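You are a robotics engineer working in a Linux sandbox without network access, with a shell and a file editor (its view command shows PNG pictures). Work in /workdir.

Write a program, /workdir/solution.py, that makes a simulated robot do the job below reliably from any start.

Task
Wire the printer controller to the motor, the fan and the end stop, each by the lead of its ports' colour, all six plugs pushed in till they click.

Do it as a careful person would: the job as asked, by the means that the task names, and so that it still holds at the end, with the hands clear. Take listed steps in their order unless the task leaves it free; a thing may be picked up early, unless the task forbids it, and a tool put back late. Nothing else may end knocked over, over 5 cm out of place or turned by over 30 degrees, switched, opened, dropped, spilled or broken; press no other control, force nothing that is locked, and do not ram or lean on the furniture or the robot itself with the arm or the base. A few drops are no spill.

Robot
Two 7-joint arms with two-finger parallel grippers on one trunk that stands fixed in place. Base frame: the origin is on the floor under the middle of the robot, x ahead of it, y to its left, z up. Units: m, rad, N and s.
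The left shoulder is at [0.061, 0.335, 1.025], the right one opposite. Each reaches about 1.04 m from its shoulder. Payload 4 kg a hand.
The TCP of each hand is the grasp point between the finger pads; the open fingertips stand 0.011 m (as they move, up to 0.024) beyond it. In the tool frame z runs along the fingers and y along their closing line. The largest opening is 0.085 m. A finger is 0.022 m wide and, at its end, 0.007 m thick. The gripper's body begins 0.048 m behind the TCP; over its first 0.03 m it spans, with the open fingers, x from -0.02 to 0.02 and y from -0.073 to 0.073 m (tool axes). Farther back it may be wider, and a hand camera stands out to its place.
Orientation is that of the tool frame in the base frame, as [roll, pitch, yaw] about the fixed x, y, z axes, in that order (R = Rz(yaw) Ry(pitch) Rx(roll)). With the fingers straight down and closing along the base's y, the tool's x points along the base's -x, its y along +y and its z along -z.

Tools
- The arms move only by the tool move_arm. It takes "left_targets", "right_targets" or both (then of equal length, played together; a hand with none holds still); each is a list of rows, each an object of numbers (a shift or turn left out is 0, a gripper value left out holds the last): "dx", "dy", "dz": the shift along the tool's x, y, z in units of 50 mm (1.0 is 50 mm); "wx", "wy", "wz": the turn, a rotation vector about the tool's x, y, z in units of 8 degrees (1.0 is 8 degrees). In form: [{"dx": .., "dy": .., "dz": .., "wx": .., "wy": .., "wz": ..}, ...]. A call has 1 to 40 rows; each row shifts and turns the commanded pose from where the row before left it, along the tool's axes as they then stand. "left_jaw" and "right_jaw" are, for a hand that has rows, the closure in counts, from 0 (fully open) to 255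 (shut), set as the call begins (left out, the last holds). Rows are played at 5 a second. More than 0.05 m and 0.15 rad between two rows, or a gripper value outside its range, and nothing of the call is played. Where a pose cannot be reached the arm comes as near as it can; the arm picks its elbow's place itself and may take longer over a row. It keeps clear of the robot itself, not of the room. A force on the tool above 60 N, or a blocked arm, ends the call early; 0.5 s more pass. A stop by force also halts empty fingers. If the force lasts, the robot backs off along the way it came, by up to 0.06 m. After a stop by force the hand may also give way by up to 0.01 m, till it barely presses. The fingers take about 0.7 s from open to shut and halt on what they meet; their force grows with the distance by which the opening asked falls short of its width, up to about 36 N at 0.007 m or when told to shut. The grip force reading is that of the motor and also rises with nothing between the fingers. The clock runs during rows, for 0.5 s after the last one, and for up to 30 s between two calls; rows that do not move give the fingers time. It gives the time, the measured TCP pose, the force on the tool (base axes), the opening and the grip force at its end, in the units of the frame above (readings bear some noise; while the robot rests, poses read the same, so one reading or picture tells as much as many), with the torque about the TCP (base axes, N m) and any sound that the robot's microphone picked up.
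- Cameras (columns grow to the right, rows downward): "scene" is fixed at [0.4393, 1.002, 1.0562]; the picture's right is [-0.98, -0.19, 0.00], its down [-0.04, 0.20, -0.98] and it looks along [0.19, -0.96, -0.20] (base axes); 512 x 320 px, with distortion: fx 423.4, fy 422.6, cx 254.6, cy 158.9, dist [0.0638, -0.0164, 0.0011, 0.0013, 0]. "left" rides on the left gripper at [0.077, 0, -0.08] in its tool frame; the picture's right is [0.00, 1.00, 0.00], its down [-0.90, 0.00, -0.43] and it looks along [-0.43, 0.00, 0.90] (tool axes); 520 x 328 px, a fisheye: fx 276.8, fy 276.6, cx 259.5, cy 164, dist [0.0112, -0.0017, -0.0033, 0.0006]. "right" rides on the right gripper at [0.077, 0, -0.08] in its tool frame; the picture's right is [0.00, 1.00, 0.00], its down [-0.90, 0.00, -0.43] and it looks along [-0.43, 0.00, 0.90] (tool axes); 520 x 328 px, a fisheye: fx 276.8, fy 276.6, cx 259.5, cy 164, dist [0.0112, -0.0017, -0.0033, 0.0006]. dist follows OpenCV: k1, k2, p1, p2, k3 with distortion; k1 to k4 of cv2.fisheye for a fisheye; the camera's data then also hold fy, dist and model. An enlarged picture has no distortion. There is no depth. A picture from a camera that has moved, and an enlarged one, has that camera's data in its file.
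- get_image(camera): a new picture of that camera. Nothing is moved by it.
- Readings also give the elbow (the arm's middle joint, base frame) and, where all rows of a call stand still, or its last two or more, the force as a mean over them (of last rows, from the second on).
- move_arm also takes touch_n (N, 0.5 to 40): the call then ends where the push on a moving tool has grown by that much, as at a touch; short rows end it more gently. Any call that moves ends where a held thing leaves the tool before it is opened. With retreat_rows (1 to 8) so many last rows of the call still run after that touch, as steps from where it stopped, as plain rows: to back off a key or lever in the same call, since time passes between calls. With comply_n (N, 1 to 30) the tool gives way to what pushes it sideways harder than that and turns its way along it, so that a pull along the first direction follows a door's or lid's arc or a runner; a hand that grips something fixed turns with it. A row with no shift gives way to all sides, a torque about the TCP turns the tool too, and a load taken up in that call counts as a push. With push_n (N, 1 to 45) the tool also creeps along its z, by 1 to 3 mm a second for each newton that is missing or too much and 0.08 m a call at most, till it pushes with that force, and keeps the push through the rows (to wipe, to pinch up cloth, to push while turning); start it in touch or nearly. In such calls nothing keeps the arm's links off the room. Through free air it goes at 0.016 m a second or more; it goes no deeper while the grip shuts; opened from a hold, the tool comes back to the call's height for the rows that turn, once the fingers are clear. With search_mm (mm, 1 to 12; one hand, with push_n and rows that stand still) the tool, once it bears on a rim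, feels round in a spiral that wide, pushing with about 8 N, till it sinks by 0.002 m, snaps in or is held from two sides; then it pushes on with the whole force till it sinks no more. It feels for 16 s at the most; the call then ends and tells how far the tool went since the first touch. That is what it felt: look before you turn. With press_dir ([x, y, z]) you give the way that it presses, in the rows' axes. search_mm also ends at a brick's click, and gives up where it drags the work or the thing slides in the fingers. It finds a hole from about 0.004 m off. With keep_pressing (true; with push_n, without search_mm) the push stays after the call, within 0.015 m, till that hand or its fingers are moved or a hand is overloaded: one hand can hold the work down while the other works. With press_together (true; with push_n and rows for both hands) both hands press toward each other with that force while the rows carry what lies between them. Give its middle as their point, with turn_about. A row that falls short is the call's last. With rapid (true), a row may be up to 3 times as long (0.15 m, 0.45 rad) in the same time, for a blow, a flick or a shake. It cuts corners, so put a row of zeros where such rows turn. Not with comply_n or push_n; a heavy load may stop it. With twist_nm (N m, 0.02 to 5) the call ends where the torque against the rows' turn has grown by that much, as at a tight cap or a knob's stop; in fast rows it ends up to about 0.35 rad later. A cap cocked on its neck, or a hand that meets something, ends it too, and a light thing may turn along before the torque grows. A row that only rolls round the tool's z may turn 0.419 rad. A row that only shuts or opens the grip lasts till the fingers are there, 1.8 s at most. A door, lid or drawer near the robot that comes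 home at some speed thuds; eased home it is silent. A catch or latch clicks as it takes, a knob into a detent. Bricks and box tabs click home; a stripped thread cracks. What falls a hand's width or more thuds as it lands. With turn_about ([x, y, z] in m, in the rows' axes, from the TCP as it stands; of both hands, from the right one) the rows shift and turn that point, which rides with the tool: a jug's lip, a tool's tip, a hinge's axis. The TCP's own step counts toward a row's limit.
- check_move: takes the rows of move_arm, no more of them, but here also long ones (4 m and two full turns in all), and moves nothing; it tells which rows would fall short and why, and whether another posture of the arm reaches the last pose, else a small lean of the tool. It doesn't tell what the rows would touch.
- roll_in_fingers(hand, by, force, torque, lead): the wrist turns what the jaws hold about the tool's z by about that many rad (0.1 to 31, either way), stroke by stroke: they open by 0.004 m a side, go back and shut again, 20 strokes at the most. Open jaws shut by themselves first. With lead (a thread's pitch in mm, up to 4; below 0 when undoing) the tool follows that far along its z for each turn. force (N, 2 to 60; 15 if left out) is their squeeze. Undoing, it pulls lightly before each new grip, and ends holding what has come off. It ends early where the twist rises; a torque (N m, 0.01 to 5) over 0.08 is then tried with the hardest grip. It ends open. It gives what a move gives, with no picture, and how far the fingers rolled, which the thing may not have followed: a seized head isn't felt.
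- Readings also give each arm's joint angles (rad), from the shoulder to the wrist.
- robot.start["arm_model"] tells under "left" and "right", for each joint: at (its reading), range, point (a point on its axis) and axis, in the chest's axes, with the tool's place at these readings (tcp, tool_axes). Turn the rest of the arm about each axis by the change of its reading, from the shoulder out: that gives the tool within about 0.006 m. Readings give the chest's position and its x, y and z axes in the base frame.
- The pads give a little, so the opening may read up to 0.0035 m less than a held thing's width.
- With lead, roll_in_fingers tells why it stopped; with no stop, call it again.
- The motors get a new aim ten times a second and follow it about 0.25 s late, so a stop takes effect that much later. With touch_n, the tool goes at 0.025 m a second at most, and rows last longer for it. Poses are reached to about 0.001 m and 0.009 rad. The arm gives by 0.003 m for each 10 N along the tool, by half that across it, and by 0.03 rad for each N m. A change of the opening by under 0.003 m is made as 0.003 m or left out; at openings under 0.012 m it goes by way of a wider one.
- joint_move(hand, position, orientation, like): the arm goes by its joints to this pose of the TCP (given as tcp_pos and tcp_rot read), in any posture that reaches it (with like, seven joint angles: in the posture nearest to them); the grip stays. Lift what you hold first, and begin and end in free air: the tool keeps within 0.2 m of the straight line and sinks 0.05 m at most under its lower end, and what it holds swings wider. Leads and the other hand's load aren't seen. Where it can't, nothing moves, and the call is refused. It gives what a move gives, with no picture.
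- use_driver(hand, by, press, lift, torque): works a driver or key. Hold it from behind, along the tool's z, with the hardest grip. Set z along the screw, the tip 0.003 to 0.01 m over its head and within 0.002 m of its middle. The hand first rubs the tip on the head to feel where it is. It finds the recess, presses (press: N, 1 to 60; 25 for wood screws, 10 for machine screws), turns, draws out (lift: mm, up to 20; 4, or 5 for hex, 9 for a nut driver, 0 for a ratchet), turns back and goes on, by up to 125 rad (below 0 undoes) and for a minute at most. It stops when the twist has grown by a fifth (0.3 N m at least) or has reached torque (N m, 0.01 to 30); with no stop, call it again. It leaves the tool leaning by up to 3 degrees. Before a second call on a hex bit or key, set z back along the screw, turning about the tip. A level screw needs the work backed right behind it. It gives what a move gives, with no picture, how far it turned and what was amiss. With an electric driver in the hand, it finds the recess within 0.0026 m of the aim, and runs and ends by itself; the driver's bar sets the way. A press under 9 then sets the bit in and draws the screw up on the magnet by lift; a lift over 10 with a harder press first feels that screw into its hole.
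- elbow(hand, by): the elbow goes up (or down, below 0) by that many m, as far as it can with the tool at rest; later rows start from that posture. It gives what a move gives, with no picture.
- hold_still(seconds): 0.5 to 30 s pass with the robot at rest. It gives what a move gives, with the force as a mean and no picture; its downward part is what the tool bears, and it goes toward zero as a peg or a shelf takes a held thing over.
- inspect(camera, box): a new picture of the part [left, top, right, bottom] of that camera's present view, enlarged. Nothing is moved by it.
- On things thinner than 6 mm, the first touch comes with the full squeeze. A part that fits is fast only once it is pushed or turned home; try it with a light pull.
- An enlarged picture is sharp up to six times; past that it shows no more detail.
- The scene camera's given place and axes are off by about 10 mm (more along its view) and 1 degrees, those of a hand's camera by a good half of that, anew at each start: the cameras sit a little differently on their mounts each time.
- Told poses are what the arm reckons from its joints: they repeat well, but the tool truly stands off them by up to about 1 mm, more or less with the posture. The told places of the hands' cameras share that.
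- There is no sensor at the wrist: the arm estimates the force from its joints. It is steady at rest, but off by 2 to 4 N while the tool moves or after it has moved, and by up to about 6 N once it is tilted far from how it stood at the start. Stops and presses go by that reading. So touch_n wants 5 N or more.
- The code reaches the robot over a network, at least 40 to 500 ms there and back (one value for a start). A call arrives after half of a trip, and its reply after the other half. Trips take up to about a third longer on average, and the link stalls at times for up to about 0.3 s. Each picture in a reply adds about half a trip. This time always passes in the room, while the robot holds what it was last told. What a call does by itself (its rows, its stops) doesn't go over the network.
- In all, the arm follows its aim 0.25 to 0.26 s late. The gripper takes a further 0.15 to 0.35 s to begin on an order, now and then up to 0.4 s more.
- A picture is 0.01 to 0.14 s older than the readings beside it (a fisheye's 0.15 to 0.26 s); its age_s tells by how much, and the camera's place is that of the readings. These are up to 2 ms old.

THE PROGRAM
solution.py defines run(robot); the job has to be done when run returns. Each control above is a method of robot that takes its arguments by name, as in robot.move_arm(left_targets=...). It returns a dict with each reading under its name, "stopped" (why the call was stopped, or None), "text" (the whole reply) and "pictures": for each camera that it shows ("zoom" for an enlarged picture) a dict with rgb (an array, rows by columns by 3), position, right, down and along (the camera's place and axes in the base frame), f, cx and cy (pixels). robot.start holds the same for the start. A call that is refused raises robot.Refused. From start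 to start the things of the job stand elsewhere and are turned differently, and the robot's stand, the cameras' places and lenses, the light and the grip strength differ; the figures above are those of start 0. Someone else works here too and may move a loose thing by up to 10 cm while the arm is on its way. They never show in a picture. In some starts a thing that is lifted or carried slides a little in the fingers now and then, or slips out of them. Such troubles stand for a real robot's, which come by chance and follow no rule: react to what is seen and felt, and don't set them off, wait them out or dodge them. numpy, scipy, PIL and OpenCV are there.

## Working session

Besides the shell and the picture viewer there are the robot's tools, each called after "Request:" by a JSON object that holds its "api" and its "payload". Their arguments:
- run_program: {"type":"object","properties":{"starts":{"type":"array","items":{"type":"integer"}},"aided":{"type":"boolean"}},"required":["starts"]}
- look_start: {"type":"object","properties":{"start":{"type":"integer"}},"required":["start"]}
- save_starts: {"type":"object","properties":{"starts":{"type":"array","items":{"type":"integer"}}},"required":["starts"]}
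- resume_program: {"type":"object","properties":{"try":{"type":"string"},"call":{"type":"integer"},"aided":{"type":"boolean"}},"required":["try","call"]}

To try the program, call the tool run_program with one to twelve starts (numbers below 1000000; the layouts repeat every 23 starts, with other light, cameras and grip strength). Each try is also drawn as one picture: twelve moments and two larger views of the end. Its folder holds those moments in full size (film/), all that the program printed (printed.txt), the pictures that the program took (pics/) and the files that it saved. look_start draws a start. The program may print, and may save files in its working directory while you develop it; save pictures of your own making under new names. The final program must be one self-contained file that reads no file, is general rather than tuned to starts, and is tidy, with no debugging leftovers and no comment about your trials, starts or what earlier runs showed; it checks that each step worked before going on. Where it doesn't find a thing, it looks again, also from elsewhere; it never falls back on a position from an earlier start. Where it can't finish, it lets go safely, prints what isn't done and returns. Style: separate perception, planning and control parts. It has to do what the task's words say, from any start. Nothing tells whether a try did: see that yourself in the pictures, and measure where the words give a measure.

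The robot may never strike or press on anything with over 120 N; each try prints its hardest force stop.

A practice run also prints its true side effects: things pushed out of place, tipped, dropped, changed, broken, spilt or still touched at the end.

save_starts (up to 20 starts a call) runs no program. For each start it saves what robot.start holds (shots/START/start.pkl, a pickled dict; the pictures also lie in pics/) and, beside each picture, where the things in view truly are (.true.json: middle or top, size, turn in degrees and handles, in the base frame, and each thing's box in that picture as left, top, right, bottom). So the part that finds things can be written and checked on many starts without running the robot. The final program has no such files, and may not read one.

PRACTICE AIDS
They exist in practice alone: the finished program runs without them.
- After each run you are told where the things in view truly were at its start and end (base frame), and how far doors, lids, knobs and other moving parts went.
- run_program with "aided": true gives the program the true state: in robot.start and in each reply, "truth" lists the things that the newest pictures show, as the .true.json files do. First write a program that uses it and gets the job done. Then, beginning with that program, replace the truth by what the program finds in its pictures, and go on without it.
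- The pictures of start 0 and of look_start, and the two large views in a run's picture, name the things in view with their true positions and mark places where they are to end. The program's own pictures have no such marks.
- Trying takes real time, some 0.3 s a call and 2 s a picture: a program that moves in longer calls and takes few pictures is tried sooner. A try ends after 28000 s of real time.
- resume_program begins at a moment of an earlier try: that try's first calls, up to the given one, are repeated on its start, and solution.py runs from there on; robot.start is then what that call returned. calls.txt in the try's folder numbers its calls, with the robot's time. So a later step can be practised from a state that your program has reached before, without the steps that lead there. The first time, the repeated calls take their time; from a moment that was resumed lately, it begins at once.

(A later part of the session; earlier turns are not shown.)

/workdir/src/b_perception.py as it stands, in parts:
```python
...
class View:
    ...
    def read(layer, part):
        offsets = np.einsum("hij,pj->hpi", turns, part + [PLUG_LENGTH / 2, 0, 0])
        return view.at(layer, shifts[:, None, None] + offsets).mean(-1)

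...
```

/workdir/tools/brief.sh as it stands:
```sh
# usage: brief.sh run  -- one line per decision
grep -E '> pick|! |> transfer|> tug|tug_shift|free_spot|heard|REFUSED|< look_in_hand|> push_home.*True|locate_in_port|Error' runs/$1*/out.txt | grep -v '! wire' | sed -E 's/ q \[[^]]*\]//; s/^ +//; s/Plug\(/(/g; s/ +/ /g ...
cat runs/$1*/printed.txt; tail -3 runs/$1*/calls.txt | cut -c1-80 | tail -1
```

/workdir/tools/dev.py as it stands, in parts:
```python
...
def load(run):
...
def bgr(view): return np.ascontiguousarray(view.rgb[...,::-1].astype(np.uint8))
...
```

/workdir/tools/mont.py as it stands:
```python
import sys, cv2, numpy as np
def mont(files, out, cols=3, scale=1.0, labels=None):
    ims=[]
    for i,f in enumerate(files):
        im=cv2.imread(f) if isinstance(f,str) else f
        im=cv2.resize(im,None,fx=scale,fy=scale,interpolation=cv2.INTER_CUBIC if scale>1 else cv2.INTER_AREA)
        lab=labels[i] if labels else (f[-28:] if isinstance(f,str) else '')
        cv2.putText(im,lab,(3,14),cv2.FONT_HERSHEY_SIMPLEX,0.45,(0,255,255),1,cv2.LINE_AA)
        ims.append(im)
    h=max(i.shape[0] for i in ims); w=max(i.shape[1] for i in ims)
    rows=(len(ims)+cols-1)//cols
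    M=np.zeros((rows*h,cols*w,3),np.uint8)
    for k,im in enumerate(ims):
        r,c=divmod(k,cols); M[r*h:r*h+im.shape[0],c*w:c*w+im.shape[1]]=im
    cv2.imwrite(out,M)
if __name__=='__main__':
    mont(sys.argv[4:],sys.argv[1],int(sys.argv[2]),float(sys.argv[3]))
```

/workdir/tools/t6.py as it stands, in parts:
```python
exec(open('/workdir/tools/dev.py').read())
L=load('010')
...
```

View /workdir/runs/012_start9/film.png

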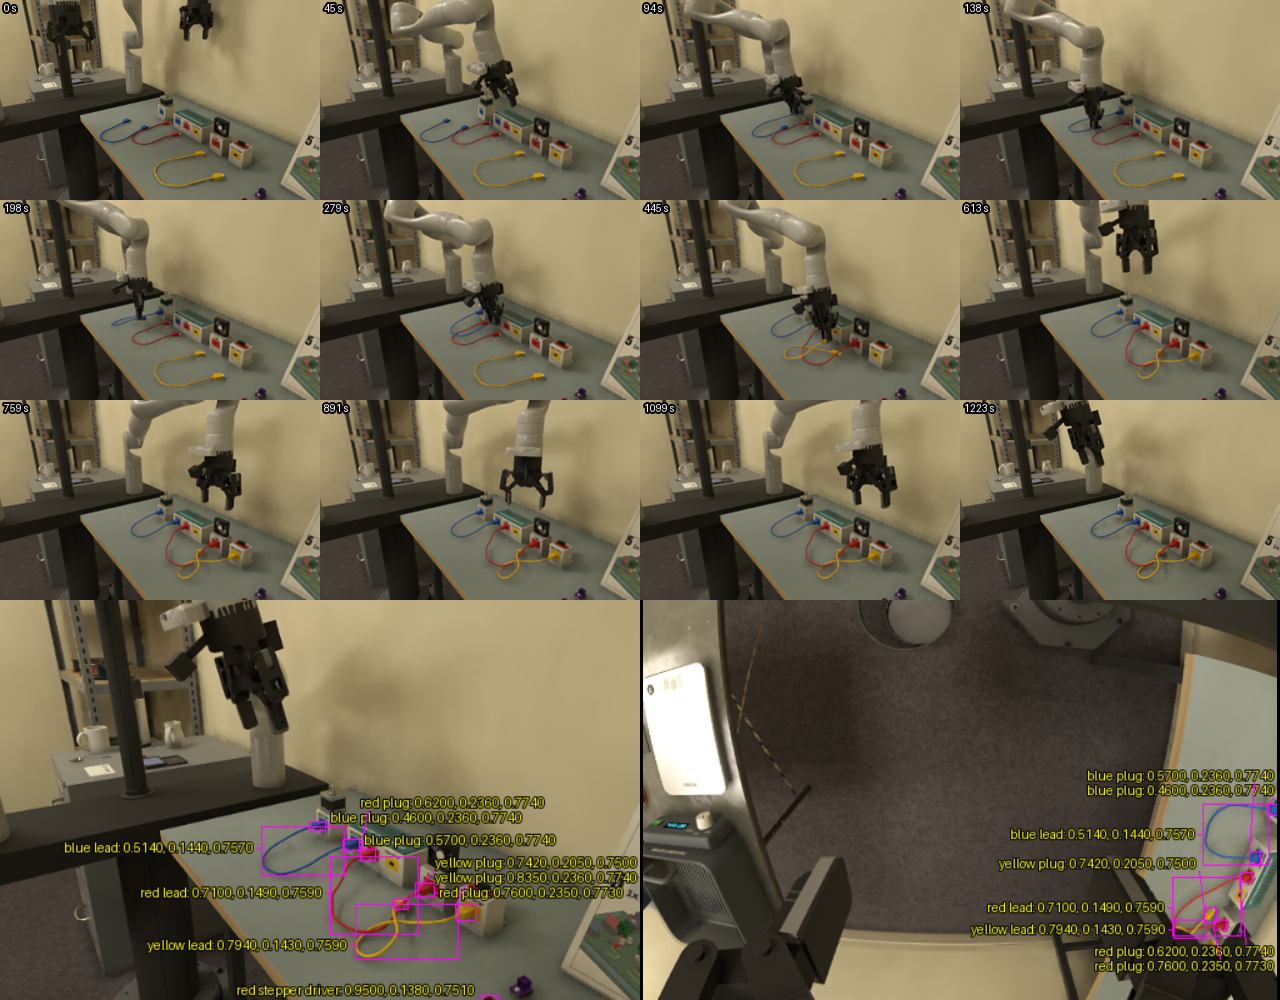

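```bash
cd /workdir && grep -E 'inspect|get_image' runs/012_start9/out.txt | sed -n '32,58p' | tr -s ' ' | cut -d' ' -f2 | tr '\n' ' '; python3 - <<'EOF'
exec(open('/workdir/tools/dev.py').read())
L=load('012_start9')
ks=[k for k in L if 186<k<285]
print(ks)
ims=[]
for k in ks:
    v=L[k]['view']; im=bgr(v); im=cv2.resize(im,(420,int(420*im.shape[0]/im.shape[1])))
    im=cv2.copyMakeBorder(im,0,max(0,340-im.shape[0]),0,0,cv2.BORDER_CONSTANT)[:340]
    cv2.putText(im,str(k),(5,20),0,0.7,(0,0,255),2); ims.append(im)
while len(ims)%4: ims.append(ims[0]*0)
cv2.imwrite('/workdir/view/a.png',np.vstack([np.hstack(ims[i:i+4]) for i in range(0,len(ims),4)][:4]))
EOF
```

```text
#140 #143 #159 #169 #171 #177 #180 #190 #192 #205 #207 #213 #216 #232 #242 #244 #257 #259 #272 #274 #278 #280 #282 #284 #288 #290 #292 [190, 192, 205, 207, 213, 216, 232, 242, 244, 257, 259, 272, 274, 278, 280, 282, 284]
```

View /workdir/view/a.png

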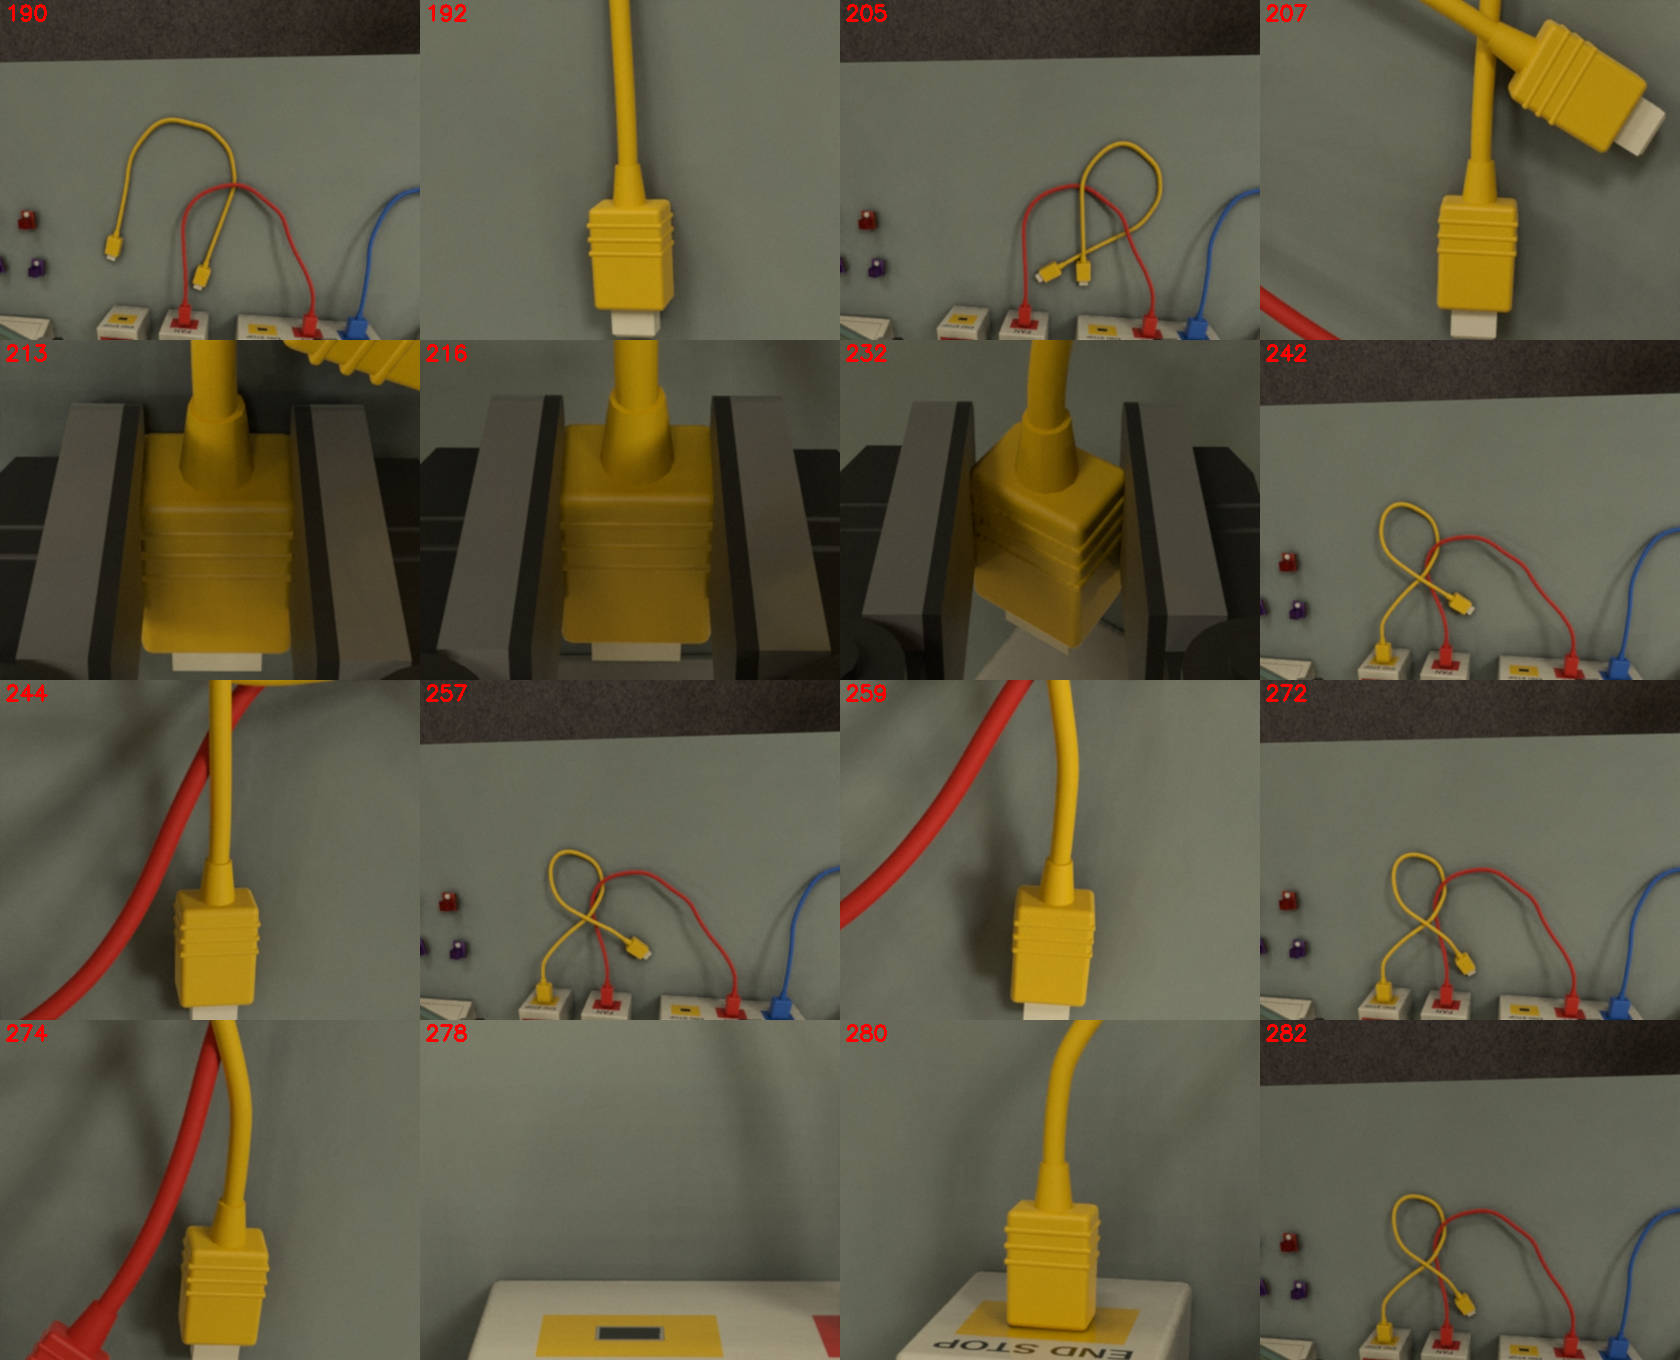

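```bash
cd /workdir && cat >> tools/dev.py <<'EOF'
def sheet(L,ks,name='a',cols=4,w=400,h=320):
    ims=[]
    for k in ks:
        im=bgr(L[k]['view']) if not isinstance(k,np.ndarray) else k
        s=min(w/im.shape[1],h/im.shape[0]); im=cv2.resize(im,None,fx=s,fy=s,interpolation=cv2.INTER_AREA)
        im=cv2.copyMakeBorder(im,0,h-im.shape[0],0,w-im.shape[1],cv2.BORDER_CONSTANT)
        if not isinstance(k,np.ndarray): cv2.putText(im,str(k),(5,20),0,0.7,(0,0,255),2)
        ims.append(im)
    while len(ims)%cols: ims.append(ims[0]*0)
    cv2.imwrite(f'/workdir/view/{name}.png',np.vstack([np.hstack(ims[i:i+cols]) for i in range(0,len(ims),cols)]))
EOF
python3 - <<'EOF'
exec(open('/workdir/tools/dev.py').read())
L=load('012_start9')
ks=[k for k in L if 50<k<118]
print(ks)
sheet(L,ks[:12],w=340,h=260)
EOF
sh tools/brief.sh 012_start1 | grep -v -E 'Setback:|locate_in_port|look_in_hand' | head -36
```

```text
[53, 55, 67, 69, 81, 83, 95, 97, 109, 111, 117]
> pick( (blue <[606.8 235.07  91.5]> s=0.93) (back 16.5 lean 12 roll 0 gap 5.0 h 1 sq True) cost 0.00 stretch 0.580
#47 t113 move 21 {'touch_n': 21} <[570.9 325.9 795.8] [179.9 11.7 -89.9]> F [-1.0, -15.1, 1.1] o 18.0 heard: snap
> pick( (blue <[472.65 250.9  119.1]> s=1.00) (back 16.5 lean 12 roll 0 gap 5.0 h 1 sq True) cost 0.00 stretch 0.482
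#68 t163 move 20 {'touch_n': 21} <[460.5 325.3 796. ] [180. 10.7 -89.7]> F [1.5, -17.2, 1.6] o 18.0 heard: snap
> pick( (red <[640.32 309.88  100.5]> s=0.99) (back 16.5 lean 12 roll 0 gap 5.0 h 1 sq True) cost 0.00 stretch 0.607
#89 t217 move 20 {'touch_n': 21} <[761. 325.8 797.2] [180. 11.4 -89.8]> F [-1.7, -11.5, 1.7] o 12.7 heard: snap
> pick( (red <[540.68 290.54  136.]> s=0.99) (back 4.0 lean 0 roll 0 gap 3.0 h 0 sq False) cost 2.14 stretch 0.488
= free_spot() -> <[598.3 306.03  90.8]> 0.2s
> pick( (red <[589.33 303.85  94.5]> s=0.54) (back 11.0 lean 25 roll 0 gap 3.0 h 5 sq False) cost 4.99 stretch 0.571
! lower_onto Setback('the fingers came down on something')
! pick Setback('the fingers came down on something')
> tug( (red <[582.68 303.71  97.3]> s=0.64) )
= free_spot() -> <[618.3 306.31  90.8]> 0.3s
= tug_shift() -> [40. 0. 0.] 0.0s
> pick( (red <[594.03 290.35  88.]> s=0.43) (back 25.0 lean 0 roll 0 gap 3.0 h 5 sq False) cost 4.16 stretch 0.540
= free_spot() -> <[628.72 276.46  90.8]> 0.2s
> pick( (red <[602.17 274.58  88.1]> s=0.47) (back -2.0 lean 0 roll 0 gap 3.0 h 5 sq False) cost 3.09 stretch 0.548
= free_spot() -> <[639. 256.6  90.8]> 0.2s
> pick( (red <[574.3 226.43  148.3]> s=0.78) (back 25.0 lean 0 roll 0 gap 3.0 h 5 sq False) cost 3.22 stretch 0.551
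= free_spot() -> <[659.14 246.89  90.8]> 0.2s
! lay_down Setback('the hand was stopped on its way')
= free_spot() -> <[648.72 276.74  90.8]> 0.2s
! lay_down Setback('the hand was stopped on its way')
> pick( (red <[594.13 242.87  136.9]> s=0.72) (back 18.0 lean 0 roll 0 gap 3.0 h 5 sq False) cost 3.74 stretch 0.559
= free_spot() -> <[668.86 267.03  90.8]> 0.2s
#193 t473 move 14 {'touch_n': 12} <[668.3 249.5 794.7] [-179.9 0.2 -88.8]> F [-3.6, 2.7, 0.7] o 12.7 heard: pop
> pick( (red <[664.14 299.02  100.1]> s=0.74) (back 4.0 lean 0 roll 0 gap 3.0 h 0 sq False) cost 2.14 stretch 0.608
= free_spot() -> <[708.71 277.6  90.8]> 0.3s
> pick( (red <[706.91 290.82  78.]> s=0.65) (back 16.5 lean 12 roll 0 gap 2.5 h 1 sq True) cost 1.35 stretch 0.643
#229 t563 move 20 {'touch_n': 21} <[620.7 322.4 791.6] [-179.9 21.6 -89.8]> F [-0.2, -15.4, 1.9] o 13.2 heard: snap
> pick( (yellow <[847.8 338.3  111.6]> s=0.92) (back 25.0 lean 0 roll -17 gap 3.0 h 0 sq False) cost 3.13 stretch 0.709
= free_spot() -> <[698.29 307.45  110.8]> 0.1s
> pick( (yellow <[746.26 295.42  68.3]> s=0.98) (back 18.0 lean 0 roll 0 gap 3.0 h 5 sq False) cost 3.25 stretch 0.684
= free_spot() -> <[589.29 235.9  90.8]> 0.2s
> pick( (yellow <[673.19 273.54  71.7]> s=0.51) (back -2.0 lean 0 roll 0 gap 3.0 h 5 sq False) cost 3.70 stretch 0.619
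= free_spot() -> <[718.29 307.73  90.8]> 0.2s
```

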